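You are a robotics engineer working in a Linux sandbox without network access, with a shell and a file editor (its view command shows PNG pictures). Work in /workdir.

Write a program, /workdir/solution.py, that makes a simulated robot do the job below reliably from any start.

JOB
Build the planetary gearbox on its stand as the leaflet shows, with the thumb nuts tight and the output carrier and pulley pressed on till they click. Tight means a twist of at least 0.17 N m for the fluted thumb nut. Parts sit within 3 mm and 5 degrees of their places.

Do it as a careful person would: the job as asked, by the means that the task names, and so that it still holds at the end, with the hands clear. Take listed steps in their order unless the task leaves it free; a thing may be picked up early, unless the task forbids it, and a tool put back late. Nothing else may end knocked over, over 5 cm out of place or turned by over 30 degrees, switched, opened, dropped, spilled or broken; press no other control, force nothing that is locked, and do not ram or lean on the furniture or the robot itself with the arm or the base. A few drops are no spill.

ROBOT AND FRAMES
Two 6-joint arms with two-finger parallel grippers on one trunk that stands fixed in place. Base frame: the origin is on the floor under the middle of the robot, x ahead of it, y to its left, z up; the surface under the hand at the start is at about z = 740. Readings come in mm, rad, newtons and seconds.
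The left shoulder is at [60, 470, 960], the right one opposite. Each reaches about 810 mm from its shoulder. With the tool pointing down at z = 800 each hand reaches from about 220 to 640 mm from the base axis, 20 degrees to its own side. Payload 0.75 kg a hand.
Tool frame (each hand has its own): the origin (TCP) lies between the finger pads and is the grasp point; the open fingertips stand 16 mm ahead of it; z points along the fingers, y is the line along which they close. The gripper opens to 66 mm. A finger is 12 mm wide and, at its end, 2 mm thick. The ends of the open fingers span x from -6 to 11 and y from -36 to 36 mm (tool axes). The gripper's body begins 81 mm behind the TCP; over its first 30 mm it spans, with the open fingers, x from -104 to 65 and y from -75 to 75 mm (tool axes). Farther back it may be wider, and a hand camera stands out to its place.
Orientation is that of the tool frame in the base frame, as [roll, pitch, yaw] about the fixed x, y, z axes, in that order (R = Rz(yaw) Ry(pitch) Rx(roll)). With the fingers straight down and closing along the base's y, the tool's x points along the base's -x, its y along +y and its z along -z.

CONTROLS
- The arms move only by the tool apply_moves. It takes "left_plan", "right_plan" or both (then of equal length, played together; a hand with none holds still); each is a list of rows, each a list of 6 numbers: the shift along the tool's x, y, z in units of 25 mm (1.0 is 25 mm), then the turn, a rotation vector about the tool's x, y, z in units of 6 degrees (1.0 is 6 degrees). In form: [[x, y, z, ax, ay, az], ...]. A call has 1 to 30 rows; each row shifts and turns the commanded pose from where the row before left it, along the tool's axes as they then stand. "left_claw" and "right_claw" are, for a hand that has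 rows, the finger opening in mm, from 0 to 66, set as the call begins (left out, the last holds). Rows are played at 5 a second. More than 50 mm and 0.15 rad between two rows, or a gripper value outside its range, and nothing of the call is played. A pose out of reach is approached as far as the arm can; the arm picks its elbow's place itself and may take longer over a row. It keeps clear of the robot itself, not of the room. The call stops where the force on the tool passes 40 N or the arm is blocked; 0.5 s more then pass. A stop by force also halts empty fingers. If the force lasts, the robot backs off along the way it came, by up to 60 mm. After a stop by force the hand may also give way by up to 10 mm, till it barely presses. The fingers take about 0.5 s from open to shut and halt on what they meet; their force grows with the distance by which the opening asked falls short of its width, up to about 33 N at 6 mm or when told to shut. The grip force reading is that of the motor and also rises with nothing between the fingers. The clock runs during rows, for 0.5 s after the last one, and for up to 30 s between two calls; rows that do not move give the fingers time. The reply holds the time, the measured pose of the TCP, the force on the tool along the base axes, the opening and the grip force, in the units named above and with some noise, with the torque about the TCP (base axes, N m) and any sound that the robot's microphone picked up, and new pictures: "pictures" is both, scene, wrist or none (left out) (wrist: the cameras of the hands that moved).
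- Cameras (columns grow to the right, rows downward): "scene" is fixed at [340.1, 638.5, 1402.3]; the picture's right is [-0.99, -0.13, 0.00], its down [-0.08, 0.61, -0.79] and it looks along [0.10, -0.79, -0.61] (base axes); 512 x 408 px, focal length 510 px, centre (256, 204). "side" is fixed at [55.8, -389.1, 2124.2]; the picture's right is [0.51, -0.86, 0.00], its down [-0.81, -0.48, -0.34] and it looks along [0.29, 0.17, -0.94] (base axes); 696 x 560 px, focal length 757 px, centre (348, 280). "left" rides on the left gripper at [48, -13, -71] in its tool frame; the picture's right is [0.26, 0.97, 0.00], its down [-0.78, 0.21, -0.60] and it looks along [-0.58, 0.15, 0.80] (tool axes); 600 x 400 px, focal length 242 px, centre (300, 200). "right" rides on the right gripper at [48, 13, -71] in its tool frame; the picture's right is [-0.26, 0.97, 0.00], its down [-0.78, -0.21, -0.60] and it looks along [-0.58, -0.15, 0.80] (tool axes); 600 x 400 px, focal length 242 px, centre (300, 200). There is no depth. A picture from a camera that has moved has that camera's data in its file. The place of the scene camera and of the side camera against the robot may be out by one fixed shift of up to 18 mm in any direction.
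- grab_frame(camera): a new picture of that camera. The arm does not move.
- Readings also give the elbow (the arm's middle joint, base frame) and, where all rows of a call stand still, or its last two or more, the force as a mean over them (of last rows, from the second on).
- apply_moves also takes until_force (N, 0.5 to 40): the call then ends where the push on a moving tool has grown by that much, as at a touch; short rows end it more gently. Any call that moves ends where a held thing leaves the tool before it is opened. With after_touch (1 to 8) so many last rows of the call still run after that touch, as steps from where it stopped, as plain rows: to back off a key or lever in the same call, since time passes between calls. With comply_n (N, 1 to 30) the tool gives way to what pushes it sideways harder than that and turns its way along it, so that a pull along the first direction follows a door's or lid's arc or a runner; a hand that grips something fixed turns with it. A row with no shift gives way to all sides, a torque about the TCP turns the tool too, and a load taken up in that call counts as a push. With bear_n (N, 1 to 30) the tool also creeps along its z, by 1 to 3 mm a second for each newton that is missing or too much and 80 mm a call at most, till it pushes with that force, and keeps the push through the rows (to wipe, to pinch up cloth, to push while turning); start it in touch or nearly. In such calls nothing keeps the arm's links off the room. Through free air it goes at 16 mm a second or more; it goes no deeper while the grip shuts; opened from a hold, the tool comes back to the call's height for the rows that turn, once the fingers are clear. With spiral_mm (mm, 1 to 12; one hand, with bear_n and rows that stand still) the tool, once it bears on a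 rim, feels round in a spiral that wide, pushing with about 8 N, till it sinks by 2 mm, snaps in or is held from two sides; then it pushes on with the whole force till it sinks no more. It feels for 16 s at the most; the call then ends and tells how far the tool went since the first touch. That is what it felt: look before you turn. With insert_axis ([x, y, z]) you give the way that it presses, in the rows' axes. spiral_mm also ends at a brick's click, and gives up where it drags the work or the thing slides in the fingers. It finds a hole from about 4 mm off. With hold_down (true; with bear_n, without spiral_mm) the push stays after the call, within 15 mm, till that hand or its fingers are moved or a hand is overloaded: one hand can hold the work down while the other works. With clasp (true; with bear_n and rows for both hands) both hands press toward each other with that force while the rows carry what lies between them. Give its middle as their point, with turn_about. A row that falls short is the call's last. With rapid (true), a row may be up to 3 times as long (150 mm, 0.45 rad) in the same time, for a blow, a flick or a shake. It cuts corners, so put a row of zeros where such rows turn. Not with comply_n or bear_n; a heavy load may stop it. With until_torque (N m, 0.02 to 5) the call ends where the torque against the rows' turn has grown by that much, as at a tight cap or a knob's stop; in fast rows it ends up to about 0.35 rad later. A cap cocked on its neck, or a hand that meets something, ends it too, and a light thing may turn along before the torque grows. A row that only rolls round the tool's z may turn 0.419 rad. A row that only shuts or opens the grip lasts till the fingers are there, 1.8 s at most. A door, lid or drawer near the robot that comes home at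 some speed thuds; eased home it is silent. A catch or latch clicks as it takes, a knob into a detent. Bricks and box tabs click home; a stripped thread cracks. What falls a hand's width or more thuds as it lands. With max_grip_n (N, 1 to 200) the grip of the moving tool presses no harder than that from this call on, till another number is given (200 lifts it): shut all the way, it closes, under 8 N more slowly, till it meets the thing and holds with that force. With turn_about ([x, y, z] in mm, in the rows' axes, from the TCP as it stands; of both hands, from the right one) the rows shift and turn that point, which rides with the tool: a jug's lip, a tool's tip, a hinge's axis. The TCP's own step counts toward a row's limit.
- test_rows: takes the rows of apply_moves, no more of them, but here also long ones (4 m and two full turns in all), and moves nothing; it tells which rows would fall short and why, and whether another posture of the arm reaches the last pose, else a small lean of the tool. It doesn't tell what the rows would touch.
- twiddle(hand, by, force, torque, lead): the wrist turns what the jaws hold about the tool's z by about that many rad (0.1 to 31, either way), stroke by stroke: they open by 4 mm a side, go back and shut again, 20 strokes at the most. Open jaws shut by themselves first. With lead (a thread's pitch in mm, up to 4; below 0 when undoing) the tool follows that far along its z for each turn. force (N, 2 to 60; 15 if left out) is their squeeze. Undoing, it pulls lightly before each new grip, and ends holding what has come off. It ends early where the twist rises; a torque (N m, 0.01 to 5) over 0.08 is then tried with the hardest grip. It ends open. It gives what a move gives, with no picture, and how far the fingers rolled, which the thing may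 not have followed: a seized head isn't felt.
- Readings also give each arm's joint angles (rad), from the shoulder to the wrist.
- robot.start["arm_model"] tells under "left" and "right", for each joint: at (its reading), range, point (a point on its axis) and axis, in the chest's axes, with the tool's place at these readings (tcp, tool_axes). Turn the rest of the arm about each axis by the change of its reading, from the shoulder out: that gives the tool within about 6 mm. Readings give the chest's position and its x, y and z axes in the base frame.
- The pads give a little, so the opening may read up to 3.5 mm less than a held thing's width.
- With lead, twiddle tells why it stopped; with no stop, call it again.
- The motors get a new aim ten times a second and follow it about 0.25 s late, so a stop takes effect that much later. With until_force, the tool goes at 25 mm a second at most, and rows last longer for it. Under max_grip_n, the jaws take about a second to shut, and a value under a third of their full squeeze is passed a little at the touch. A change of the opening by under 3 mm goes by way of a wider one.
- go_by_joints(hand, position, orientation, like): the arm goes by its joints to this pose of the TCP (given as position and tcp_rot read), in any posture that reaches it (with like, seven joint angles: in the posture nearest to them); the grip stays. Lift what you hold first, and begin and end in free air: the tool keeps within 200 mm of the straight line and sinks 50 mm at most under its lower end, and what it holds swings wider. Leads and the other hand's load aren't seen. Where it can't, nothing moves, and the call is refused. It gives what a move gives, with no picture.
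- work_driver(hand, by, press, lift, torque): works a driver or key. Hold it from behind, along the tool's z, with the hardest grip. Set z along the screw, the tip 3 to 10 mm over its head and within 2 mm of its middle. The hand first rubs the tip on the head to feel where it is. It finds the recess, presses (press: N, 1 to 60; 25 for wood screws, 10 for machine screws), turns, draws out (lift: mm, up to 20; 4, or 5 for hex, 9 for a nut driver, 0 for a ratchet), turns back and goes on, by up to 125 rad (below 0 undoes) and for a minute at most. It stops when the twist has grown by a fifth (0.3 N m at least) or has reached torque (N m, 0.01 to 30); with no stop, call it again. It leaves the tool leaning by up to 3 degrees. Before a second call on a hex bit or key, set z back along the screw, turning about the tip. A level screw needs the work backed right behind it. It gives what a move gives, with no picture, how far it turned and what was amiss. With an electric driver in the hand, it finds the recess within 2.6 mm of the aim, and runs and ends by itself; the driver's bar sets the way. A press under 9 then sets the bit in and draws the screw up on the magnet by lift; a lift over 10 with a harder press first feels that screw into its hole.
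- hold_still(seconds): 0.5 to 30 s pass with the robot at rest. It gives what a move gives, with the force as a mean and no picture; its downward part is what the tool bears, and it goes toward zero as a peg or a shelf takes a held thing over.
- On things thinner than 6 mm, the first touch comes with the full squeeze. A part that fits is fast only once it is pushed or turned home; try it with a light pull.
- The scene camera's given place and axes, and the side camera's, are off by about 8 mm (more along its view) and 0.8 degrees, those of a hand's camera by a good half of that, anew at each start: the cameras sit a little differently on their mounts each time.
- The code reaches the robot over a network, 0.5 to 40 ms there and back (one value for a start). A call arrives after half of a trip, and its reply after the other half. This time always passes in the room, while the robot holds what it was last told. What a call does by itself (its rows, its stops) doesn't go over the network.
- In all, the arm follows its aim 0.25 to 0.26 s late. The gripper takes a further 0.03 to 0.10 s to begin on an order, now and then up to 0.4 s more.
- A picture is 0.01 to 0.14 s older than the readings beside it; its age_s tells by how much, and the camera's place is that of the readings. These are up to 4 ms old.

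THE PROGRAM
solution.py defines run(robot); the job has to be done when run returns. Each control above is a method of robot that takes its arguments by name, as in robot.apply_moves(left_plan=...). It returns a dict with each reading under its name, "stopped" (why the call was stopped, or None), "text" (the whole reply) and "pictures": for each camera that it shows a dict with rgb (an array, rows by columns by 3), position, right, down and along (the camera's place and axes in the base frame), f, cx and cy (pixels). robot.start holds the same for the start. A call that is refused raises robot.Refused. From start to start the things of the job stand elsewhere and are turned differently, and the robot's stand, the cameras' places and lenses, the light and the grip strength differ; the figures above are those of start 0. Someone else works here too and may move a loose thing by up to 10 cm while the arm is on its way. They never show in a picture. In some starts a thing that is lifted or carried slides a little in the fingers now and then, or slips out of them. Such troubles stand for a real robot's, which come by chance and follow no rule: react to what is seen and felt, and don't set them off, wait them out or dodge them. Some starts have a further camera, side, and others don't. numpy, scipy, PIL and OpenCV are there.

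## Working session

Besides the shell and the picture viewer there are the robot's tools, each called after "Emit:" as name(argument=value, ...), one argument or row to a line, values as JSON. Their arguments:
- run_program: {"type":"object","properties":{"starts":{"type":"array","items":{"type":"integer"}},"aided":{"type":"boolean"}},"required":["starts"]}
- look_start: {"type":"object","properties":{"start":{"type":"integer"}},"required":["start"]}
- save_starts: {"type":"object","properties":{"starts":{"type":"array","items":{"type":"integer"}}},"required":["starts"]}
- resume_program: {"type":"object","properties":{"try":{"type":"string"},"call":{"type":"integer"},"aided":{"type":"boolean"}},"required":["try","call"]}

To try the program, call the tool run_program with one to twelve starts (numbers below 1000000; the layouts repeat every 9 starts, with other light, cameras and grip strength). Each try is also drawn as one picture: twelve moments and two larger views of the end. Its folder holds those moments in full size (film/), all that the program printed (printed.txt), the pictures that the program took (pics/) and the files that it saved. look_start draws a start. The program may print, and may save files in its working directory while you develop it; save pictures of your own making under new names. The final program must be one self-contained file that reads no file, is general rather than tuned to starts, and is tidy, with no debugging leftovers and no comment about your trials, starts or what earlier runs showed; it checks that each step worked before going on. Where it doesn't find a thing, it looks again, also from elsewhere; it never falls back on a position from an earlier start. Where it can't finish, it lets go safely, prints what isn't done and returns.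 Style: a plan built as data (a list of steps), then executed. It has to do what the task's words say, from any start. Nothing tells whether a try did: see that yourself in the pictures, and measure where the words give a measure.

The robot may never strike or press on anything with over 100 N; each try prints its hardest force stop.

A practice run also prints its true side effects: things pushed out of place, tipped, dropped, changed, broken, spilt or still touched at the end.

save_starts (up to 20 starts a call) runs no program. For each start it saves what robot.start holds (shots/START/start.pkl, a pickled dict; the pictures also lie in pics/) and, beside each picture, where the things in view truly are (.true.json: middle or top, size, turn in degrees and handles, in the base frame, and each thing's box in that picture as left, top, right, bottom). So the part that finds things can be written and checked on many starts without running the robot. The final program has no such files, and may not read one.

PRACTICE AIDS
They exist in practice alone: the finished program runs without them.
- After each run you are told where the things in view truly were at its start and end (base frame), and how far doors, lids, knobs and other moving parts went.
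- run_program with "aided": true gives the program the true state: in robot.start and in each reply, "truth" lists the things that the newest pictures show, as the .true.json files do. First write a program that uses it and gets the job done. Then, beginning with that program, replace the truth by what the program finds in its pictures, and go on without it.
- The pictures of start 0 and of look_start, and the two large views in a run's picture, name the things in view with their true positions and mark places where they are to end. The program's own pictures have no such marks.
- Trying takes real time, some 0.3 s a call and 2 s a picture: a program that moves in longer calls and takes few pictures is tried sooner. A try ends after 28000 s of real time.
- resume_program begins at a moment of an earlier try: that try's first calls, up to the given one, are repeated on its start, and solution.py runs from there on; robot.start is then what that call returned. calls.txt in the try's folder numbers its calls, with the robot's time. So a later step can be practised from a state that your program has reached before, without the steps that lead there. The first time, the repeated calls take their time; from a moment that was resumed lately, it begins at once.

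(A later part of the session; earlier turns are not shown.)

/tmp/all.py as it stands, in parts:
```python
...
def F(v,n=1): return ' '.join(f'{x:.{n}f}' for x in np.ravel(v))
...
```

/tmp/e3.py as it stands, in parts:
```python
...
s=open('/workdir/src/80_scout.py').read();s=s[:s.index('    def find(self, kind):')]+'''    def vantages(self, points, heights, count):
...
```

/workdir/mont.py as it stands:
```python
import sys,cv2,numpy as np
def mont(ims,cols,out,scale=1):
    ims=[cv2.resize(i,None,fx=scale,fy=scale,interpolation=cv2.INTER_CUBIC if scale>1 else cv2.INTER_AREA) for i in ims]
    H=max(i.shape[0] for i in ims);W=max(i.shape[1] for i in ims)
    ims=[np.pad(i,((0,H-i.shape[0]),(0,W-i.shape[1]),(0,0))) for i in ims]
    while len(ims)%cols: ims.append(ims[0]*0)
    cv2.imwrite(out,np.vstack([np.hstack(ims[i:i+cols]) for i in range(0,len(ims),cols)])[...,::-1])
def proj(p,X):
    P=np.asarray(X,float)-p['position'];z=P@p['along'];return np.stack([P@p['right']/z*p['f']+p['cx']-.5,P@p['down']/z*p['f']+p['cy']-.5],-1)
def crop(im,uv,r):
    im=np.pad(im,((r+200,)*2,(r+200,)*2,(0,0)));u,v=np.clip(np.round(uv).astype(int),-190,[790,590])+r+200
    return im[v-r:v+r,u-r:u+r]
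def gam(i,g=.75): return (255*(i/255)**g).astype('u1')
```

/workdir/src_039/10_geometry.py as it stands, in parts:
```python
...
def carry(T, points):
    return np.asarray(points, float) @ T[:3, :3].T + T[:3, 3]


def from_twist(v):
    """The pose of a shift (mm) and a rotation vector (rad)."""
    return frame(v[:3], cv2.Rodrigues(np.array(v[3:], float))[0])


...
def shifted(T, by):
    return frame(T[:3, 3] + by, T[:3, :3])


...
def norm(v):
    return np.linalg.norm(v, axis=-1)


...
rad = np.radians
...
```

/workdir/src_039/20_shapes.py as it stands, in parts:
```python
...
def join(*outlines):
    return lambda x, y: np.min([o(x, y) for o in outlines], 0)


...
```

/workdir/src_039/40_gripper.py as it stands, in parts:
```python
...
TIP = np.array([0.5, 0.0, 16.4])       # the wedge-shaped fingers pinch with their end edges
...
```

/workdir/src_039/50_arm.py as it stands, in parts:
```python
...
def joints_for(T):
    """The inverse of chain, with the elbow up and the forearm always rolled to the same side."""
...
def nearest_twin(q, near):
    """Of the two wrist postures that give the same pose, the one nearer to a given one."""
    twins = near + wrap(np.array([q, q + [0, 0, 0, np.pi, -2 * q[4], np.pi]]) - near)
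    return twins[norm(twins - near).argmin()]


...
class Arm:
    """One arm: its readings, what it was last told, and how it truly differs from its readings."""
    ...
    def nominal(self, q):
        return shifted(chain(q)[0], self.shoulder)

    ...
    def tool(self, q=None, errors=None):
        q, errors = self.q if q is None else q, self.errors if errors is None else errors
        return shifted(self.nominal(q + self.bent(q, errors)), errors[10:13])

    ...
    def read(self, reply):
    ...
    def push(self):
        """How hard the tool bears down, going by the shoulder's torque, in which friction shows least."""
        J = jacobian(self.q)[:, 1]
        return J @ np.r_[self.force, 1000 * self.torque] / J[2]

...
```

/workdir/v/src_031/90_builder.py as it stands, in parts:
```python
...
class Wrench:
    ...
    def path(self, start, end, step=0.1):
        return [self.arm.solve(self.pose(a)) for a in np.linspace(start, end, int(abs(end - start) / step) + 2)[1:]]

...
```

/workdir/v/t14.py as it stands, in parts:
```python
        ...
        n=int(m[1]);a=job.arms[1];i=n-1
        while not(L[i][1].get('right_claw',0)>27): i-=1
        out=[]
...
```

```bash
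cd /workdir && grep -l "come off" runs/0[2-4]*/notes.txt | tr '\n' ' '; echo; grep -c "SWING" runs/03[3-9]*/notes.txt runs/042*/notes.txt | awk -F: '{s+=$2}END{print s}'; ls v; sed -n 1,30p v/flips.py | head -40; grep -n "nut" src/25_parts.py src/20_shapes.py src/70_planner.py
```

```text
runs/034_start19/notes.txt runs/042_start117/notes.txt 
122
a.png
a.py
b.png
b.py
drops.py
drops035.pkl
e1.py
e2.py
e3.py
e4.py
e5.py
e6.py
e7.py
e8.py
ed.py
flips.py
inj.py
k.sh
lint.py
loc.py
med.py
nt.sh
pics.py
scenes.png
sides.png
src_031
src_035
src_036pre
t1.py
t10.py
t11.py
t12.py
t13.py
t14.py
t15.py
t16.py
t17.py
t18.py
t2.py
t3.py
t4.py
t5.py
t6.py
t7.py
t8.py
t9.py
tight.py
tr.py
tr2.py
tw.py
from dev import *
import re
tot=fl=0
for d in sorted(glob.glob(f'runs/{sys.argv[1]}*')):
    L=pickle.load(open(d+'/log.pkl','rb'));o=[];pick=None
    for l in open(d+'/notes.txt'):
        w=l.split()
        if len(w)<3 or not w[0].startswith('['): continue
        if w[1]=='PICK': pick=w;n0=None
        if w[1]=='held' and pick and n0 is None: n0=int(w[0][1:-1])
        if w[1]=='PUT': pick=None
        if w[1]=='TURN' and pick and n0:
            if not o or o[-1][0] is not pick: o.append([pick,n0,None])
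            o[-1][2]=int(w[0][1:-1])
    s=''
    for p,a,b in o:
        q=[L[n-1][2][p[3]+'_joint angles'][5] for n in (a,b)];f=q[0]*q[1]<0;tot+=1;fl+=f
        if f: s+=f' {p[2]}{p[3][0]}:{p[-1]}'
    print(d[-2:],len(o),s)
print(fl,tot)
src/25_parts.py:19:           "nut": Fitting(7.5, 23.0, 92.2, 101.0, clear=6.2, let_go=6.2, leeway=1.6),
src/25_parts.py:56:        "nut": Shape([(0, 3.6, tube(7.4, 3.2)), (3.6, 14.7, cut(flutes, disc(3.2)))], [(14.7, disc(4.46))],
src/70_planner.py:90:        classes = max(1, round(SHAPES[kind].period / HEADINGS[1]) * (kind != "nut"))
src/70_planner.py:137:         "nut": [(1, 0, 9, ROUND, 23), (6, 5, 7.3, AXIAL, 14.7)],
```

```bash
cd /workdir && cat dev.py | head -30; cat py; sed -n 1,30p src/25_parts.py; grep -n -B6 -A3 "come off" runs/034_start19/notes.txt | grep -v " look " | cut -c1-150 | head; cat > v/ws.py <<'EOF'
from dev import *
class R:
    def __init__(s,o): s.start=o
def rows(d):
    L=pickle.load(open(d+'/log.pkl','rb'));N=open(d+'/notes.txt').read().splitlines()
    for k in range(3):
        f=f'{d}/state_nut{k}_fit.pkl'
        if not os.path.exists(f): continue
        st=pickle.load(open(f,'rb'));n=st['n']
        sw=[l.split() for l in N if l.startswith(f'[{n}] SWING')]
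        if not sw: continue
        side=sw[0][2];o=dict(L[n][2]);o['chest position']=[0,0,960]
        a=Arm(R(o),side);a.errors=st['arms'][side=='right']['errors'];out=[];prev=None
        for i in range(n,min(n+70,len(L))):
            kk,kw,o=L[i]
            if side+'_plan' not in kw: continue
            a.read(o);p=carry(a.tool(),TIP)
            if kw.get(side+'_claw')==20.0:
                out.append(np.r_[p-prev,a.push(),a.gap])
                if len(out)==5: break
            prev=p
        yield k,side,sw[0][4:],np.array(out)
if __name__=='__main__':
  A=[]
  for d in sorted(sum((glob.glob(f'runs/{r}*') for r in sys.argv[1:]),[])):
    for k,side,sw,o in rows(d):
        A.append((o[0,2],d[5:],k,side,sw,o))
  A.sort(key=lambda r:-r[0])
  for z,d,k,side,sw,o in A[:14]: print(d,k,side[0],*sw,' | '.join(f'{norm(r[:2]):.1f} {r[2]:+.1f} {r[3]:.0f}N' for r in o))
  print(len(A),np.percentile([r[0] for r in A],[5,25,50,75,95]).round(1))
  print('lateral',np.percentile([norm(r[5][0,:2]) for r in A],[5,25,50,75,95,100]).round(1))
EOF
./py v/ws.py 038 039 042
```

```text
import glob,pickle,os,sys,time
_src=''.join(open(f).read() for f in sorted(glob.glob('/workdir/src/*.py'))+['/workdir/x/dev_head.py'])
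open('/tmp/all.py','w').write(_src)
exec(compile(_src,'/tmp/all.py','exec'))
np.set_printoptions(suppress=True,linewidth=200,precision=2)
from mont import mont,gam
def overlay(view,P,sc=3,box=None,col=(255,0,255),flip=False,pad=12,g=.7):
    uv=view.project(P)
    if box is None: box=np.r_[np.maximum(uv.min(0)-pad,0),uv.max(0)+pad].astype(int)
    im=cv2.resize(gam(view.rgb[box[1]:box[3],box[0]:box[2]],g),None,fx=sc,fy=sc,interpolation=2)
    for u,v in ((uv-box[:2]+.5)*sc-.5): cv2.circle(im,(int(round(u)),int(round(v))),0 if sc<4 else 1,col,-1)
    return np.ascontiguousarray(im[::-1,::-1]) if flip else im
def fitsize(im,s):
    k=s/max(im.shape[:2]);return cv2.resize(im,None,fx=k,fy=k,interpolation=cv2.INTER_AREA if k<1 else 2)
class Fake:
    def __init__(s,start): s.start=start
NAMES={"bare stepper motor":'motor',"ring gear housing":'ring',"pinned planet carrier":'carrier',"sun gear":'sun',"planet gear":'planet',"output carrier":'output',"bearing bridge":'bridge',"fluted thumb nut":'nut',"sealed bearing":'bearing',"spacer collar":'collar',"belt pulley":'pulley'}
def true_parts(s):
    import truth;out=[]
    for t in truth.truth(s%9):
        if t['name'] not in NAMES: continue
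        k=NAMES[t['name']];a=rad(t['yaw']+90*(k in('ring','bridge')));c=np.array(t['centre'][:2])-{'ring':6.7,'bridge':12.5}.get(k,0)*np.array([np.cos(a),np.sin(a)])
        out.append((k,upright(*c,TABLE,a)))
    return out
def load_survey(s,run='01[24]'):
    st,L=pickle.load(open(glob.glob(f'runs/{run}_start{s}/log.pkl')[-1],'rb'))
    arms={h:Arm(Fake(st),h) for h in('left','right')};V=[]
    for h,r in L: arms[h].read(r);V.append(View(arms[h]))
    return arms,V
def load_job(run,name,make=None):
#!/bin/bash
cd /workdir; PYTHONPATH=$PYTHONPATH:/workdir exec python3 "$@"


# ---------------------------------------------------------------- the parts, each standing on z = 0 about its own axis

STUD_CIRCLE, PIN_CIRCLE = 50.0, 24.0

# pinch, width: the height of the fingertips on the part, and its width there.
# seat, entry: the height over the table of the part's underside when it is home, and where it first meets its guide.
# clear: how far over its seat the fingers are still sure to be clear. let_go: from where it is left to slide home.
# leeway: by how much more it may seem to stand high, and yet be past the last edge that it can catch on.
Fitting = namedtuple("Fitting", "pinch width seat entry clear let_go leeway", defaults=[0.0, 0.0, 3.2])
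FITTING = {"motor": Fitting(46.0, 4.8, 6.0, 15.7),
           "ring": Fitting(16.5, 9.4, 44.0, 101.0),
           "carrier": Fitting(20.0, 6.8, 49.1, 67.5),
           "sun": Fitting(14.5, 14.6, 54.3, 67.5, clear=2.5, let_go=2.5),
           "planet": Fitting(14.5, 14.6, 54.3, 79.5, clear=4.5, let_go=4.5),
           "output": Fitting(32.0, 9.9, 73.2, 79.5),
           "bridge": Fitting(30.0, 35.6, 65.4, 102.0),
           "nut": Fitting(7.5, 23.0, 92.2, 101.0, clear=6.2, let_go=6.2, leeway=1.6),
           "bearing": Fitting(5.5, 25.5, 95.3, 123.0, clear=4.0, let_go=2.8),
           "collar": Fitting(4.0, 16.8, 103.2, 123.0),
           "pulley": Fitting(6.0, 28.0, 112.0, 123.0)}


def make_shapes():
    lugs = lambda r: around(3, disc(r, STUD_CIRCLE))
    arms = around(3, plate((STUD_CIRCLE + 8) / 2, 8, 7.99, (STUD_CIRCLE + 8) / 2))
    pins = lambda r: around(4, disc(r, PIN_CIRCLE))
    square = turned(plate(24.6, 24.6, 7.9), np.pi / 4)
    chamfered = lambda across: both(plate(21.12, 21.12), turned(plate(across, across), np.pi / 4))
390-[959] STOP right None ["right hand out of reach, approached as far as the arm can: row 13 (row 13: the arm can't take that pose from this posture;
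396:[981] MISHAP it has come off its stud
397-[981] MARK nut1_off0
398-[983] forget nut 555.0 6.7 837.5
399-[983] PICK nut right 38.4 42.0 40.0 14.0
--
422-[1022] SWING left 50.0 -47.1 -95.1
428:[1045] MISHAP it has come off its stud
429-[1045] MARK nut1_off1
430-[1047] forget nut 554.9 6.8 837.6
042_start117 1 r 36.8 -27.7 4.4 +4.7 4N | 0.8 -1.1 -0N | 1.2 -3.7 -0N | 2.4 -1.2 1N | 0.9 -2.3 -1N
039_start109 0 r 73.8 55.8 0.4 +0.4 1N | 0.6 -0.4 1N | 0.3 +0.5 1N | 0.5 +0.1 1N | 0.5 -0.1 0N
042_start114 0 r 71.4 54.9 0.3 +0.4 0N | 0.7 +0.4 1N | 0.3 +0.3 -0N | 0.4 +0.3 1N | 1.1 +0.2 1N
042_start118 1 l 7.0 -38.0 0.8 +0.3 2N | 1.2 -0.0 1N | 0.6 -0.1 0N | 1.8 -0.8 1N | 1.4 +0.6 1N
039_start105 0 r 71.2 54.7 0.6 +0.3 0N | 1.0 -0.1 -2N | 1.6 +0.3 -3N | 0.6 -0.4 -2N | 1.0 -0.1 1N
039_start111 1 l 8.7 -37.8 0.9 +0.3 1N | 0.4 -0.2 -0N | 0.3 +0.2 -0N | 0.0 -0.0 1N | 0.2 -0.2 1N
042_start122 1 l 7.6 -37.4 1.2 +0.2 1N | 0.4 +0.3 1N | 0.9 +0.6 0N | 0.7 +0.1 2N | 1.1 +0.5 -0N
042_start105 2 r 103.8 42.3 0.8 +0.1 1N | 0.6 -0.1 1N | 0.5 -0.0 -1N | 0.3 -0.4 -0N | 0.7 -0.3 -1N
042_start105 1 l 5.6 -39.4 1.6 +0.1 -1N | 1.2 +0.1 -2N | 0.3 -0.3 0N | 0.7 -0.1 0N | 1.4 -0.5 1N
042_start105 0 r 71.3 54.8 0.8 +0.1 0N | 0.1 +0.4 3N | 0.4 -0.1 -1N | 0.3 +0.2 -0N | 0.8 -0.3 0N
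042_start121 2 r 103.7 42.2 1.4 +0.1 -0N | 1.3 +0.0 1N | 0.4 -0.1 0N | 0.7 -0.0 0N | 0.3 +0.1 1N
039_start110 2 r 102.3 42.3 0.5 +0.1 -2N | 0.8 -0.1 -1N | 1.1 +0.4 1N | 0.6 -0.2 -1N | 1.2 +0.0 -1N
042_start119 2 r 102.4 42.4 0.8 +0.1 -0N | 0.4 -0.7 -0N | 0.3 -0.3 1N | 0.0 -0.2 1N | 0.5 -0.2 1N
042_start116 1 l 8.0 -38.5 0.6 +0.0 0N | 0.5 +0.2 1N | 0.5 -0.3 -1N | 1.3 -0.1 -1N | 0.6 +0.1 0N
68 [-0.5 -0.3 -0.2 -0.   0.3]
lateral [0.2 0.3 0.5 0.8 1.4 4.4]
```

```bash
cd /workdir && cat > /tmp/a.py <<'EOF'
sys_argv=[]
import sys;sys.path.insert(0,'v')
from ws import *
for d in sorted(glob.glob('runs/0[34]*')):
    s=int(d.split('start')[1])
    if s%9==0 and int(d[5:8])>=33:
        for k,side,sw,o in rows(d):
            if k==1 and len(o): print(d[5:],k,side[0],*sw,' | '.join(f'{norm(r[:2]):.1f} {r[2]:+.1f} {r[3]:.0f}N' for r in o))
d='runs/042_start117';L=pickle.load(open(d+'/log.pkl','rb'));st=pickle.load(open(d+'/state_nut1_fit.pkl','rb'))
o=dict(L[840][2]);o['chest position']=[0,0,960];a=Arm(R(o),'right');a.errors=st['arms'][1]['errors']
a.aim=st['arms'][1]['aim'];T=a.nominal(a.aim);aim=a.aim
for i in range(840,865):
    k,kw,o=L[i];a.read(o);A=[]
    for r in kw['right_plan']:
        T=T@from_twist(np.array(r)*np.repeat([25,rad(6)],3));aim=nearest_twin(joints_for(shifted(T,-a.shoulder)),aim);A.append(aim)
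    if i>=846: print(i+1,kw.get('right_claw'),F(carry(a.tool(),TIP)),'q',F(a.q,3),'aim-q',F(1000*(aim-a.q),0),'push',F(a.push()), '| q1 aims',F(1000*(np.array(A)[:,1]-a.q[1]),0) if len(A)>2 else '')
EOF
./py /tmp/a.py
```

```text
034_start18 1 r 36.8 -27.7 0.8 +0.1 0N | 0.8 -0.1 0N | 0.7 -0.2 -0N | 0.6 +0.7 1N | 0.1 -0.4 1N
037_start27 1 r 36.6 -27.9 0.4 +0.1 2N | 0.4 -0.0 0N | 0.3 -0.2 3N | 0.4 +0.0 0N | 0.1 +0.1 1N
037_start36 1 r 36.6 -27.9 0.6 +0.1 2N | 0.0 +0.1 1N | 1.0 +0.0 3N | 0.7 -0.2 3N | 0.4 +0.5 4N
039_start108 1 r 36.8 -27.7 0.8 -0.1 2N | 0.4 -0.3 1N | 1.0 +0.0 1N | 0.8 +0.2 0N | 0.1 -0.1 3N
042_start117 1 r 36.8 -27.7 4.4 +4.7 4N | 0.8 -1.1 -0N | 1.2 -3.7 -0N | 2.4 -1.2 1N | 0.9 -2.3 -1N
847 None 508.6 -38.1 848.0 q 0.916 0.746 1.277 2.366 -0.759 1.395 aim-q -3 21 10 37 17 -19 push 0.9 | q1 aims 
848 None 508.6 -40.8 843.4 q 0.913 0.747 1.292 2.356 -0.747 1.408 aim-q -2 21 7 42 12 -23 push 1.5 | q1 aims 
849 30.0 508.2 -41.9 844.4 q 0.869 0.680 1.417 2.376 -0.549 1.233 aim-q -1 -4 4 61 14 -43 push -1.0 | q1 aims 88 36 15 -4
850 None 506.6 -39.8 843.2 q 0.869 0.678 1.425 2.378 -0.531 1.232 aim-q -1 -2 -1 61 5 -45 push -1.1 | q1 aims 
851 None 507.5 -41.3 842.9 q 0.864 0.678 1.423 2.396 -0.531 1.210 aim-q 2 -2 -9 38 -0 -23 push -1.9 | q1 aims 
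852 20.0 511.9 -40.6 847.6 q 0.942 0.835 1.112 2.373 -0.964 1.533 aim-q 8 27 -1 44 1 -16 push 3.7 | q1 aims -159 -103 -77 -46 -12 27
853 None 511.8 -40.7 847.5 q 0.942 0.837 1.109 2.373 -0.968 1.529 aim-q 11 26 16 50 3 -20 push 7.2 | q1 aims 
854 None 511.3 -41.1 847.5 q 0.943 0.836 1.111 2.370 -0.971 1.524 aim-q 13 26 22 59 5 -18 push 10.8 | q1 aims 
855 None 511.0 -41.2 847.4 q 0.943 0.835 1.112 2.372 -0.971 1.529 aim-q 15 27 27 66 11 -18 push 12.4 | q1 aims 
856 30.0 507.9 -40.5 843.1 q 0.873 0.687 1.409 2.376 -0.557 1.238 aim-q -2 -8 10 52 18 -38 push -0.6 | q1 aims 176 105 71 41 14 -8
857 20.0 508.6 -40.0 842.0 q 0.943 0.835 1.125 2.383 -0.952 1.524 aim-q 6 22 -6 33 -3 -10 push -0.0 | q1 aims -157 -106 -80 -50 -17 22
858 30.0 508.9 -41.0 844.8 q 0.868 0.682 1.409 2.390 -0.552 1.218 aim-q 1 -7 13 41 20 -26 push -0.4 | q1 aims 175 106 72 42 16 -7
859 None 508.7 -40.6 844.1 q 0.868 0.681 1.416 2.378 -0.541 1.227 aim-q 5 -6 11 45 13 -26 push -0.7 | q1 aims 
860 20.0 507.5 -40.2 840.4 q 0.945 0.840 1.120 2.385 -0.961 1.522 aim-q 5 17 1 31 5 -6 push -0.3 | q1 aims -165 -111 -85 -55 -21 17
861 30.0 508.1 -41.1 843.1 q 0.869 0.683 1.414 2.381 -0.548 1.232 aim-q 1 -7 10 49 15 -36 push -0.3 | q1 aims 174 105 71 41 15 -7
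862 20.0 506.5 -39.4 841.8 q 0.947 0.834 1.128 2.380 -0.955 1.531 aim-q 3 22 -6 36 1 -16 push 0.6 | q1 aims -158 -106 -80 -50 -17 22
863 30.0 506.9 -40.3 843.4 q 0.871 0.680 1.421 2.371 -0.541 1.238 aim-q -1 -5 4 59 10 -45 push -0.7 | q1 aims 176 107 73 43 17 -5
864 20.0 507.8 -40.2 841.2 q 0.944 0.837 1.124 2.383 -0.956 1.522 aim-q 5 21 -6 36 -1 -11 push -1.2 | q1 aims -162 -108 -82 -52 -18 21
865 30.0 507.8 -39.7 841.5 q 0.944 0.839 1.117 2.388 -0.961 1.520 aim-q 5 18 1 30 4 -9 push -0.0 | q1 aims 18 18 18
```

View /workdir/runs/042_start115/film.png

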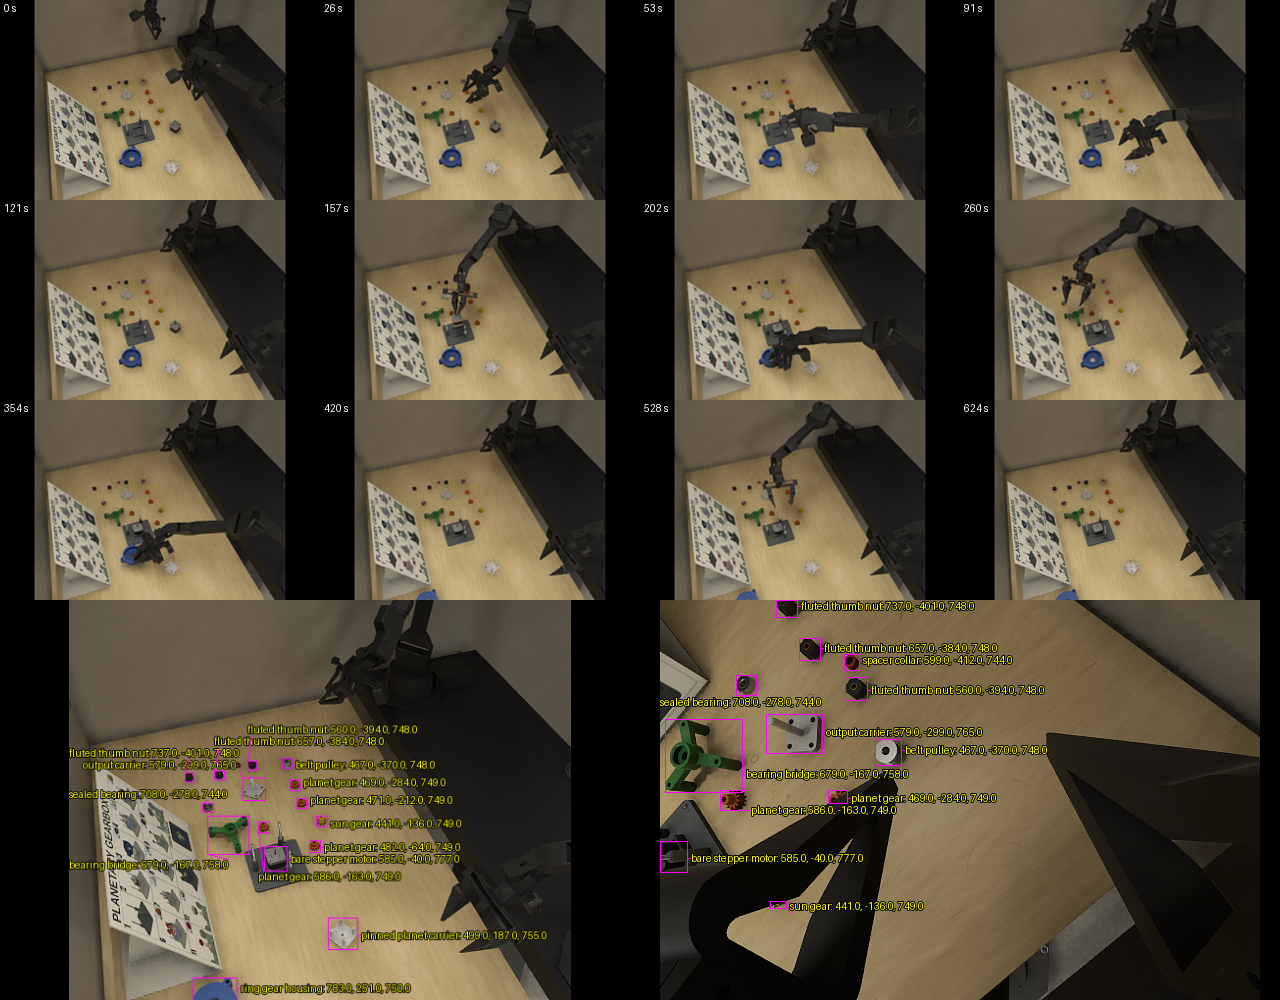

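```bash
cd /workdir && cat src/70_planner.py; grep -n "WORK_AREA" src/*
```

```text
# ---------------------------------------------------------------- choosing arm, grip and stance

HEADINGS = rad(np.arange(0, 360, 5))
LEANS = rad([30, 34, 38, 42, 46, 50])
RELEASE = 5.0                           # by so much the fingers open to let go
BACKED_OUT = frame(-22 * UP)            # and so they leave a part that has been turned over


def pinches(kind, heading):
    """Where the tips may pinch a part, for a heading in the part's frame."""
    height = FITTING[kind].pinch
    if kind == "ring":
        return [rot_z(heading) @ [3.0, side * 39.4, height] for side in (1, -1)]
    if kind == "carrier":
        behind = np.pi / 2 * (np.floor(heading / (np.pi / 2) + 0.01) + np.array([2, 3]))
        return [rot_z(a) @ [PIN_CIRCLE, 0, height] for a in behind]
    return [height * UP]


class Terrain:
    """The height of the things on the table, widened by several margins."""
    CORNER, SIZE, MARGINS = np.array([130, -750]), (870, 1300), (0, 1, 2, 3, 4, 6, 8)

    def __init__(self, points, clutter):
        """Clutter (1, where 0 is bare table) is taken to rise from its edge as steeply as a leaning card."""
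        depth = cv2.distanceTransform((clutter != 0).astype(np.uint8), cv2.DIST_L2, 3)
        heights = np.where(clutter == 1, TABLE + np.minimum(18 + 1.6 * depth, 250), TABLE - 2).astype(np.float32)
        heights[0] = TABLE - 2
        np.maximum.at(heights, self.cells(points), points[:, 2])
        self.grown = [cv2.dilate(heights, disc_kernel(m)) for m in self.MARGINS]

    def cells(self, points):
        return tuple(np.clip(np.round(points[:, :2] - self.CORNER).astype(int), 0, np.array(self.SIZE) - 1).T)

    def overlaps(self, T, gap):
        """How deep the gripper at T is in the things, for each margin."""
        skin = gripper_skin(gap)
        points = carry(T, skin)
        low, cells = points[:, 2] - berth(skin), self.cells(points)
        return [(heights[cells] - low).max() for heights in self.grown]

    def clearance(self, T, gap):
        """How far the gripper at T could move sideways before it met something; if negative, how deep it is in it."""
        overlaps = self.overlaps(T, gap)
        return max((m for m, overlap in zip(self.MARGINS, overlaps) if overlap < 0), default=-overlaps[0])


def at_cruise(T):
    return shifted(T, UP * (CRUISE - carry(T, TIP)[2]))


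def overlooking(T, radius):
    """The pose at cruising height from which the camera sees a thing at T's tip, just ahead of the fingers."""
    tip, heading, lean = stance(T)
    back = (CRUISE - tip[2]) * np.tan(lean - rad(29)) + min(radius, 25)
    return shifted(at_cruise(T), rot_z(heading) @ [-back, 0, 0])


def rating(arm, T, gaps, terrain, leeway=0.0, askew=rad(100)):
    """How good a tool pose is, and the best of these openings: its clearance, less something for an awkward posture."""
    there, above = arm.solve(T), arm.solve(at_cruise(T))
    spare, (tip, heading, _) = np.minimum(to_spare(there), to_spare(above)), stance(T)
    skew = abs(wrap(heading - arm.bearing(tip)))
    if spare.min() < -leeway or skew > askew or arm.cramped(there) or arm.cramped(above):
        return -np.inf, gaps[0]
    awkward = np.maximum(0, 1 - spare / [0.1, 0.1, 0.45, 0.2, 0.25, 0.2]) ** 2 @ [2, 2, 5, 2, 4, 2] + 0.6 * skew
    room, gap = max((terrain.clearance(T, gap), -gap) for gap in gaps)
    return (4 * np.sign(room) * np.sqrt(abs(room)) - awkward if room > -50 * leeway else -np.inf), -gap


def roundabout(score):
    """What a rating is worth if the wrist must bend over to its other side on the way, which swings the load high and wide."""
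    return min(score, 4.2 + score / 10)


# How to take a part: the tool's pose in the part's frame, the opening to come with, and the part's width
# along the line that will lie between the fingers.
Way = namedtuple("Way", "score arm hold gap width line")
NO_WAY = Way(-np.inf, None, None, 0, 0, None)


class Ways:
    """The ways in which a kind of part can be held, each with scores for setting it on its seat so: one for each
    side that the wrist may be bent to."""

    def __init__(self, arms, kind, seat, terrain):
        self.kind, self.width, self.terrain, self.holds = kind, FITTING[kind].width, terrain, []
        classes = max(1, round(SHAPES[kind].period / HEADINGS[1]) * (kind != "nut"))
        for arm in arms:
            for lean in LEANS:
                for points in zip(*(pinches(kind, heading) for heading in HEADINGS)):
                    holds = [leaning(point, heading, lean) for point, heading in zip(points, HEADINGS)]
                    homes = [shifted(seat, -UP) @ hold for hold in holds]
                    puts = np.array([self.rate(arm, T, [RELEASE], terrain)[0] for T in homes])
                    worst = np.minimum(puts, np.maximum(np.minimum(np.roll(puts, 1), np.roll(puts, -1)), -4))
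                    sides = np.array([arm.wrist_side(T) for T in homes])[:, None] == [0, 1]
                    puts = np.where(sides, (puts + worst)[:, None] / 2, -np.inf)
                    puts = np.resize(puts.reshape(-1, classes, 2).max(0), puts.shape)
                    self.holds += [(arm, hold, put, 3 * abs(lean - rad(36))) for hold, put in zip(holds, puts)]
        self.attainable = max(roundabout(puts.max()) + 3 - steepness for _, _, puts, steepness in self.holds)

    def rate(self, arm, T, spares, terrain):
        """A rating with the fingers so much wider than the part. The shoulder can't bear the motor far out."""
        score, gap = rating(arm, T, [min(self.width + spare, OPEN) for spare in spares], terrain)
        reach = norm((carry(T, -HAND * UP) - arm.shoulder)[:2])
        return score - (self.kind == "motor") * max(reach - 550, 0) / 3, gap

    def best(self, pose, terrain, direct=True):
        """The best Way to take the part from this pose: to its seat if direct, else just to lift it."""
        ways = [NO_WAY]
        for arm, hold, puts, steepness in self.holds:
            if puts.max() > -np.inf or not direct:
                (take, gap), side = self.rate(arm, pose @ hold, (17, 12, 8), terrain), arm.wrist_side(pose @ hold)
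                scores = (take, max(puts[side], roundabout(puts[1 - side])) if direct else take)
                ways.append(Way(min(scores) + 0.3 * max(scores) - steepness, arm, hold, gap, self.width, hold[:3, 1]))
        return max(ways, key=lambda way: way.score)


# All the places where a part can be pinched: so many of them on a circle, its radius and height,
# the lines along which the fingers may close there, and the part's width.
ROUND = [rot_z(angle)[:, 0] for angle in rad(np.arange(0, 180, 15))]
RADIAL, TANGENT, AXIAL, SQUARE, DIAGONAL = ROUND[:1], ROUND[6:7], [UP], ROUND[::6], ROUND[3::6]
GEAR_GRIPS = [(1, 0, 14.5, ROUND, 14.6), (1, 0, 5, ROUND, 27), (6, 5.5, 9.3, AXIAL, 18.6), (12, 11, 4.9, AXIAL, 9.8)]
GRIPS = {"motor": [(1, 0, 47, ROUND, 4.8), (1, 0, 56, ROUND, 4.8), (1, 0, 19, SQUARE, 42.2), (1, 0, 30, SQUARE, 42.2),
                   (8, 16, 18.9, AXIAL, 37.8)],
         "ring": [(24, 39.4, 16.5, RADIAL, 9.4), (3, 51, 6, TANGENT, 16), (3, 51, 15, TANGENT, 16), (12, 39, 10.4, AXIAL, 20.9)],
         "carrier": [(4, PIN_CIRCLE, 13, ROUND, 6.8), (4, PIN_CIRCLE, 24, ROUND, 6.8), (1, 0, 2.5, DIAGONAL, 49.2),
                     (8, 16, 2.5, AXIAL, 4.9)],
         "sun": GEAR_GRIPS,
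         "planet": GEAR_GRIPS,
         "output": [(1, 0, 18, ROUND, 9.9), (1, 0, 32, ROUND, 9.9), (1, 0, 44, ROUND, 9.9), (1, 0, 3.5, DIAGONAL, 49.2),
                    (8, 17, 3.5, AXIAL, 6.9)],
         "bridge": [(1, 0, 30, ROUND, 35.6), (3, STUD_CIRCLE, 7, ROUND, 15.6), (3, STUD_CIRCLE, 19, ROUND, 15.6),
                    (3, 32, 22.8, TANGENT, 16), (3, 32, 22.8, AXIAL, 6)],
         "nut": [(1, 0, 9, ROUND, 23), (6, 5, 7.3, AXIAL, 14.7)],
         "bearing": [(1, 0, 3.9, ROUND, 25.5), (8, 8, 3.9, AXIAL, 7.8)],
         "collar": [(1, 0, 3.6, ROUND, 16.8), (8, 5, 3.6, AXIAL, 7.3)],
         "pulley": [(1, 0, 9, ROUND, 28), (8, 6, 7.9, AXIAL, 15.8)]}


class Righting:
    """The ways to take a part however it lies, and to set it down nearer to upright."""
    LEANS = rad([-70, -58, -50, -42, -28, -12, 0, 14, 28, 40, 48, 57, 70])
    ASKEW = rad([(0, 0), (18, 0), (18, 20), (18, -20)])

    def __init__(self, arms, kind):
        self.arms, self.shape, self.outlines = arms, SHAPES[kind], {}
        self.grips = [(R @ [radius, 0, height], R @ line, width) for count, radius, height, lines, width in GRIPS[kind]
                      for R in map(rot_z, np.arange(count) * 2 * np.pi / count) for line in lines]
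        spread = np.array([R[:, 2] for R in directions(700)])
        self.downs = np.vstack([spread, unit(np.unique(self.shape.topple(spread).round(2), axis=0))])
        rests, self.depths = self.shape.topple(self.downs), self.shape.depth(self.downs)
        tilts = np.arccos(np.clip(abs(rests[:, 2]) if self.shape.reversible else -rests[:, 2], -1, 1))
        worst = np.where(self.downs @ self.downs.T > np.cos(rad(9)), tilts, 0).max(1)
        self.drawbacks = (0.6 * tilts + 0.4 * worst) / rad(25) + angle_between(self.downs, rests) / rad(30)

    def costs(self, hold, width):
        """Of setting the part down with each direction downward. The gripper must come from above and clear the table."""
        if width not in self.outlines:
            self.outlines[width] = corners_of(gripper_skin(width + RELEASE))
        skin, (_, across, along) = self.outlines[width], (self.downs @ hold[:3, :3]).T
        reach = (self.downs @ (carry(hold, skin) - self.shape.middle).T + berth(skin)).max(1)
        return np.where((reach < self.depths + 1) & (along > 0.3), self.drawbacks + 2.5 * abs(across), np.inf)

    def settings(self, hold, width):
        """The best few costs and poses, about the origin, in which to set a held part down and lift the hand off it."""
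        costs, spot, found = self.costs(hold, width), Terrain.CORNER + 300, []
        while costs.min() < np.inf and len(found) < 8:
            k = costs.argmin()
            R = turn_between(self.downs[k], unit(1e-6 - UP))
            pose = frame(UP * (TABLE + self.depths[k]) - R @ self.shape.middle, R)
            there = upright(*spot, 0) @ pose
            itself = Terrain(carry(there, self.shape.cloud), np.zeros(Terrain.SIZE))
            room = itself.clearance(there @ hold @ BACKED_OUT, width + RELEASE)
            found.append((costs[k] + np.clip(-room, 0, 8), pose))
            costs[self.downs @ self.downs[k] > np.cos(rad(12))] = np.inf
        return found

    def holds(self, pose):
        """Holds from above, each with the best score that it can get. The fingers turn a part that lies a little askew."""
        for (point, line, width), side, (slant, swivel) in product(self.grips, (1, -1), self.ASKEW):
            x, y, z = -side * pose[:3, :3] @ line
            slope = np.arcsin(np.clip(z, -1, 1))
            eased = np.clip(slope, -slant, slant)
            if abs(slope - eased) > rad(50) or slant and not swivel and abs(slope) < rad(4) or swivel and self.shape.radius > 20:
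                continue
            heading, tip = np.arctan2(-x, y) + swivel, carry(pose, point)
            roll = turned_about(tip, cv2.Rodrigues(rot_z(heading) @ [slope - eased, 0, 0])[0])
            drawback = np.hypot(eased, swivel) / rad(18) + norm(np.cross(point - self.shape.middle, line)) / 40
            fingers = both_fingers(FINGER_SKIN, width + 3)
            for lean in self.LEANS:
                hold = inv(pose) @ roll @ leaning(tip, heading, lean) @ frame(1.5 * UP)
                held = turned_about(point, turn_between(hold[:3, 1], side * line)) @ hold
                if not self.shape.solid(carry(held, fingers)).any():
                    yield Way(8 - min(self.costs(held, width).min(), 12) - drawback, None, hold, 0, width, side * line)

    def best(self, pose, terrain):
        """The best Way to take the part from this pose, so as to right it."""
        best = NO_WAY
        for way, arm in product(sorted(self.holds(pose), key=lambda way: -way.score), self.arms):
            if way.score <= best.score:
                break
            gaps = [min(way.width + spare, OPEN) for spare in (17, 12, 8, 5)]
            score, gap = rating(arm, pose @ way.hold, gaps, terrain, 0.035, askew=np.pi)
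            score = way.score + min(score - 8, 0)
            if score > best.score:
                best = way._replace(score=score, arm=arm, gap=gap)
        return best


def choose_swing(arms, tip, gap, terrain):
    """The arm, the lean and the first and last heading of the widest clockwise stroke about an upright axis."""
    def runs(arm, lean):
        headings = arm.bearing(tip) + rad(np.arange(80, -80, -1.5))
        poses = [leaning(tip, heading, lean) for heading in headings]
        free = [rating(arm, T, [gap], terrain)[0] > -np.inf for T in poses]
        bounds = np.flatnonzero(np.diff(np.r_[0, free, 0])).reshape(-1, 2)
        return [(arm, lean, headings[a], headings[b - 1]) for a, b in bounds]

    def merit(swing):
        """A stroke toward the arm's own line lifts the shoulder, whose friction then keeps the hand down."""
        arm, lean, first, last = swing
        return first - last - 0.2 * lean + 0.25 * ((first + last) / 2 > arm.bearing(tip))

    swings = [run for arm in arms for lean in rad([38, 42, 46, 50]) for run in runs(arm, lean)]
    return max(swings, key=merit, default=None)
src/80_scout.py:7:WORK_AREA = (TRUNK_X + 50, WALL_Y + 15), (780, 320)
src/80_scout.py:83:                if ((WORK_AREA[0] < spot) & (spot < WORK_AREA[1])).all():
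src/80_scout.py:121:        free = free[((free > np.add(WORK_AREA[0], (150, 130))) & (free < np.subtract(WORK_AREA[1], 90))).all(1)]
```

View /workdir/start0/pics/000_side.png

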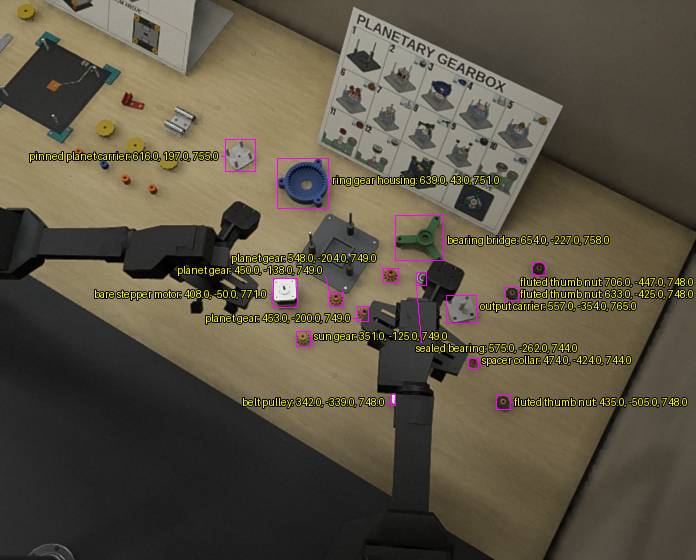

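```bash
cd /workdir && sed -n 30,60p dev.py; sed -n '/LOST at 643/,$p' runs/042_start115/notes.txt | grep " look " | cut -c1-110 | sed -n '1,22p'; grep -n "class Locator" -A130 src/67_locating.py | head -140
```

```text
def load_job(run,name,make=None):
    d=sorted(glob.glob(f'runs/{run}*'))[-1];st=pickle.load(open(f'{d}/state_{name}.pkl','rb'));L=pickle.load(open(f'{d}/log.pkl','rb'))
    job=(make or globals().get('Builder',Scout))(Fake(L[0][2]));set_state(job,st)
    return job,L
def picfiles(d,off=0):
    L=pickle.load(open(f'{d}/log.pkl','rb'))
    fs=sorted((f for f in glob.glob(d+'/pics/*.png') if not os.path.basename(f).startswith('000_')),key=lambda f:int(os.path.basename(f).split('_')[0]))
    ns=[n+1+off for n,(k,kw,o) in enumerate(L) if 'pictures' in kw]
    return dict(zip(ns,fs)),L
def view_at(job,P,L,n):
    k,kw,o=L[n-1];h='left' if 'left_plan' in kw else 'right';a=job.arms[h=='right']
    o['pictures'][h]['rgb']=np.ascontiguousarray(cv2.imread(P[n])[...,::-1]);a.read(o);return View(a)
def dsets(pat='035'):
    out=[]
    for d in sorted(glob.glob(f'runs/{pat}*'),key=lambda d:(d[:8],int(d.split('start')[1]))):
        P,L=picfiles(d);P=dict(zip([n+1 for n,(k,kw,o) in enumerate(L) if 'pictures' in kw or k=='grab_frame'],sorted((f for f in glob.glob(d+'/pics/*.png') if not os.path.basename(f).startswith('000_')),key=lambda f:int(os.path.basename(f).split('_')[0]))))
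        cur=None;ref=[]
        for l in open(d+'/notes.txt'):
            w=l.split()
            if len(w)<2 or not w[0].startswith('['): continue
            n=int(w[0][1:-1])
            if w[1]=='DROP':
                prev=cur;cur=dict(d=d,kind=w[2],over=w[3]=='True',at=np.array(w[4:6],float),views=[],P=P,L=L,n=n,ref=[c for c in out if c['d']==d and c['over']][-1]['views'] if prev else ref);out.append(cur)
            elif w[1]=='MARK' and cur: cur['mark']=w[2]
            elif w[1]=='VIEW': (cur['views'] if cur else ref).append(n)
        for c in out:
            if c['d']==d:
                before=[t['centre'] for k,kw,o in L[:c['n']-3] for t in o.get('truth',[]) if NAMES.get(t['name'])==c['kind']]
                ts={tuple(t['centre']):t for n in c['views'] for t in L[n-1][2].get('truth',[]) if NAMES.get(t['name'])==c['kind']}
                c['truth']=max(ts.values(),key=lambda t:min(norm(np.subtract(t['centre'],b)) for b in before),default=None)
    return out
[160] look left sta:0.71/0.8 mot:0.70/2.7 car:0.65/1.5 jit -0.2 -0.0 0.0
[162] look left sta:0.71/0.9 mot:0.70/1.3 bri:0.64/0.9 car:0.69/0.8 pla:0.64/1.6 pla:0.68/1.1 sun:0.61/1.6 jit
[164] look left sta:0.66/1.3 mot:0.69/0.9 car:0.67/0.9 jit 0.1 -0.1 -0.1
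[166] look left sta:0.68/0.4 mot:0.71/0.9 bri:0.65/1.2 car:0.75/1.8 out:0.65/1.1 pla:0.63/1.1 pla:0.72/0.9 jit
[169] look right sta:0.66/2.0 mot:0.46/1.8 bri:0.64/1.0 car:0.73/0.7 pla:0.63/2.1 sun:0.67/1.4 jit -0.2 0.1 0.
[172] look left sta:0.68/1.2 mot:0.69/2.1 bri:0.62/1.0 out:0.73/0.5 pla:0.66/1.3 sun:0.75/1.0 jit -0.0 0.1 0.0
[174] look left sta:0.65/1.1 mot:0.67/0.6 bri:0.66/0.9 car:0.65/0.8 pla:0.61/1.8 jit 0.1 0.0 -0.0
[177] look right sta:0.70/0.6 mot:0.71/2.4 bri:0.61/1.2 out:0.70/0.6 pla:0.64/0.3 pla:0.54/0.8 sun:0.66/1.2 be
[180] look left sta:0.67/1.1 mot:0.70/1.8 bri:0.67/0.9 car:0.68/0.9 out:0.70/0.5 pla:0.65/1.4 pla:0.67/1.1 sun
[182] look left sta:0.70/0.9 mot:0.66/1.0 car:0.65/1.8 pla:0.65/2.2 jit 0.1 -0.3 -0.2
[185] look right sta:0.68/1.5 mot:0.70/2.4 car:0.71/1.6 out:0.68/0.6 pla:0.66/1.6 pla:0.62/0.9 pla:0.65/0.7 pl
[187] look right sta:0.72/1.4 mot:0.68/1.5 bri:0.58/1.0 out:0.65/0.3 pla:0.61/1.3 pla:0.63/0.9 sun:0.63/0.8 pl
[190] look left sta:0.73/1.1 pla:0.70/0.9 jit -0.1 0.1 0.1
[192] look left car:0.72/0.9 jit -0.1 0.0 -0.0
[196] look right jit 0.0 0.0 0.0
[198] look right sta:0.68/1.5 mot:0.65/2.4 bri:0.63/0.8 car:0.73/1.0 out:0.62/0.8 pul:0.59/1.3 pla:0.66/0.9 pl
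[200] look right pla:0.67/1.1 sun:0.63/0.9 jit -0.0 -0.0 -0.1
[202] look right sta:0.66/2.0 bri:0.60/1.8 out:0.70/1.2 pul:0.56/3.2 sun:0.69/0.7 pla:0.63/1.1 pla:0.55/1.8 be
[204] look right sta:0.67/1.8 mot:0.69/1.4 bri:0.62/1.6 out:0.58/1.1 pul:0.56/1.2 pla:0.64/1.8 pla:0.64/1.6 pl
[206] look right out:0.66/1.3 sun:0.69/1.3 pla:0.67/1.8 pla:0.67/1.6 jit -0.3 0.0 -0.1
[209] look right bri:0.61/2.7 pul:0.56/0.7 pla:0.70/1.9 pla:0.66/1.0 bea:0.66/1.4 nut:0.70/0.8 nut:0.68/2.0 nu
[211] look right sta:0.75/2.0 out:0.63/1.0 pul:0.47/1.7 pla:0.62/1.2 nut:0.74/1.1 nut:0.70/1.7 nut:0.71/2.0 co
14:class Locator:
15-    """Works out from several pictures how a part lies near a spot. Colours give the likely poses, and edges decide."""
16-    CELL, COUNTS = 2.0, (120, 120, 90)
17-
18-    def __init__(self, world, views, kind, spot):
19-        self.world, self.views, self.kind, self.shape = world, views, kind, SHAPES[kind]
20-        self.random, self.small = np.random.default_rng(0), self.shape.radius < 20
21-        self.probes = self.random.permutation(self.shape.cloud)[:160] - self.shape.middle
22-        self.corner = np.r_[np.asarray(spot) - self.CELL * self.COUNTS[0] / 2, TABLE - 9]
23-        points = (self.corner + self.CELL * np.moveaxis(np.indices(self.COUNTS), 0, -1)).astype(np.float32)
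24-        total, count = np.zeros(self.COUNTS), np.ones(self.COUNTS)
25-        for view in views:
26-            ground = Ground(view)
27-            (evidence, roof), cells = ground.evidence(kind, world.things), ground.cells(points)
28-            in_sight = points[..., 2] > roof[cells] - 2
29-            total, count = total + evidence[cells] * in_sight, count + in_sight
30-        taken = points[..., 2] < TABLE
31-        for thing in world.things:
32-            if norm(thing.place[:2] - spot) < 220:
33-                taken |= thing.shape.solid(carry(inv(thing.world), points))
34-        self.likely = total / count
35-        self.room = self.CELL * np.where(taken, 0.5 - distance_transform_edt(taken), distance_transform_edt(~taken) - 0.5)
36-        self.smooth = gaussian_filter(np.where(taken, -1.5, self.likely), 0.7).astype(np.float32)
37-
38-    def cells(self, points):
39-        cells = np.clip(((points - self.corner) / self.CELL + 0.5).astype(np.int32), 0, np.array(self.COUNTS) - 1)
40-        return cells[..., 0], cells[..., 1], cells[..., 2]
41-
42-    def peaks(self, within):
43-        """Where there is a lump of the right colour and about the right size that something could bear."""
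44-        size = norm(self.probes).mean() / self.CELL
45-        lumps = np.maximum(self.likely, 0) * (self.room > 0)
46-        lumps = gaussian_filter(lumps, 0.45 * size) - gaussian_filter(lumps, (1.1 * size, 1.1 * size, 0.45 * size))
47-        lumps[(self.room < 0) | (self.room > 1.2 * self.shape.radius)] = 0
48-        peaks = np.argwhere((lumps == maximum_filter(lumps, int(2.5 * size))) & (lumps > 0.04))
49-        peaks = [peak for peak in peaks if norm(peak[:2] - np.array(self.COUNTS[:2]) / 2) * self.CELL < within]
50-        return [self.corner + self.CELL * peak for peak in sorted(peaks, key=lambda peak: -lumps[tuple(peak)])[:3]]
51-
52-    def colour_scores(self, middles, turns):
53-        return self.smooth[self.cells(middles[:, None] + self.probes @ turns.transpose(0, 2, 1))].mean(1)
54-
55-    def colour_score(self, T):
56-        return self.colour_scores(carry(T, self.shape.middle)[None], T[None, :3, :3])[0]
57-
58-    def climb(self, peak):
59-        """Poses near a peak that suit the colours, by many random walks uphill. Colours don't tell how a small part is turned."""
60-        turns = np.array(directions(130)) if self.small else Rotation.random(3000, self.random).as_matrix()
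61-        middles = peak + self.random.normal(size=(len(turns), 3)) * self.shape.radius / 6
62-        scores = self.colour_scores(middles, turns)
63-        for stride in np.geomspace(4, 0.7, 140):
64-            steps = stride * self.random.normal(size=(2, len(scores), 3))
65-            twists = Rotation.from_rotvec(steps[1] * (not self.small) / self.shape.radius).as_matrix()
66-            tried = middles + 0.7 * steps[0], twists @ turns
67-            new = self.colour_scores(*tried)
68-            better = new > scores
69-            middles[better], turns[better], scores[better] = tried[0][better], tried[1][better], new[better]
70-            keep = np.argsort(-scores)[:max(int(0.985 * len(scores)), 600)]
71-            middles, turns, scores = middles[keep], turns[keep], scores[keep]
72-        poses = [frame(middle - R @ self.shape.middle, R) for middle, R in zip(middles, turns)]
73-        return poses if self.small else self.distinct(poses, 120)
74-
75-    def distinct(self, poses, count):
76-        """The first so many of the poses that differ by more than an edge fit can make up for."""
77-        kept, marks = [], np.zeros((0, 8))
78-        for T in poses:
79-            spin = self.shape.turns * yaw_of(frame(axes=turn_between(T[:3, 2], UP) @ T[:3, :3]))
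80-            mark = np.r_[carry(T, self.shape.middle) / 6, T[:3, 2] / 0.25, np.cos(spin), np.sin(spin)]
81-            if len(kept) < count and norm(marks - mark).min(initial=9) > 1:
82-                kept, marks = kept + [T], np.vstack([marks, mark])
83-        return kept
84-
85-    def sights(self, T, limit):
86-        found = [(view, *visible_edges(view, self.shape, T, self.world.in_the_way(view, T, self.shape), limit))
87-                 for view in self.views]
88-        return [sight for sight in found if len(sight[1]) > 20]
89-
90-    def rough_score(self, T):
91-        return 0.3 * self.colour_score(T) + sum(best_shift(*sight, 3)[1] for sight in self.sights(T, 120)) / len(self.views)
92-
93-    def refine(self, T):
94-        """The pose near T that suits the edges best. It scores less if it hangs in the air or cuts into something."""
95-        middle = frame(self.shape.middle)
96-        for blurs in ((3.5, 2.5, 1.8), (1.8, 1.2), (1.2, 0.9, 0.7)):
97-            sights = self.sights(T, 300)
98-            if len(sights) < 2:
99-                return NO_GUESS._replace(pose=T)
100-            fit = Fit(sights, T @ middle, variances(3, 3, 3, 0.2, 0.2, 0.2), blurs=blurs)
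101-            T = fit.pose @ inv(middle)
102-        rest = self.shape.rested(T)
103-        stable = (norm(carry(rest, self.shape.middle) - fit.pose[:3, 3]) < 3
104-                  and angle_between(rest[2, :3], self.shape.face_up(T)[2, :3]) < rad(9))
105-        room = map_coordinates(self.room, (carry(T, self.shape.cloud) - self.corner).T / self.CELL, order=1, mode="nearest").min()
106-        score = fit.share * (fit.count / 700) ** 0.25 + 0.3 * self.colour_score(T)
107-        return Guess(score + (0.05 if stable else -0.03 * max(abs(room) - 1.5, 0)), fit.share, rest if stable else T)
108-
109-    def variants(self, T):
110-        """The pose turned over onto each side, and as it would come to rest on the table."""
111-        middle = frame(self.shape.middle)
112-        turns = [rot_z(a) @ rot_y(b) for a in rad([0, 90, 180, 270]) for b in rad([90, 180])] + [np.eye(3)]
113-        poses = [T @ middle @ frame(axes=R) @ inv(middle) for R in turns]
114-        return poses + [self.shape.rested(P) for P in poses if P[2, 3] < TABLE + 2 * self.shape.radius]
115-
116-    def best_of(self, poses, count):
117-        spins = np.arange(0, self.shape.period - 0.01, 0.27) if self.small and self.shape.turns else [0.0]
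118-        poses = sorted((T @ upright(0, 0, 0, spin) for T in poses for spin in spins), key=lambda T: -self.rough_score(T))
119-        return [self.refine(T) for T in poses[:count]]
120-
121-    def locate(self, within, hints=()):
122-        """The best Guess within so many mm of the spot."""
123-        guesses = [self.refine(T) for T in hints]
124-        for peak in self.peaks(within):
125-            guesses += self.best_of(self.climb(peak), 30)
126-        for _ in range(2):
127-            guesses.sort(key=lambda guess: -guess.score)
128-            leading = self.distinct([guess.pose for guess in guesses], 2)
129-            guesses += self.best_of([P for T in leading for P in self.variants(T)], 15)
130-        self.guesses = guesses  # dev
131-        return max(guesses, key=lambda guess: guess.score, default=NO_GUESS)
```

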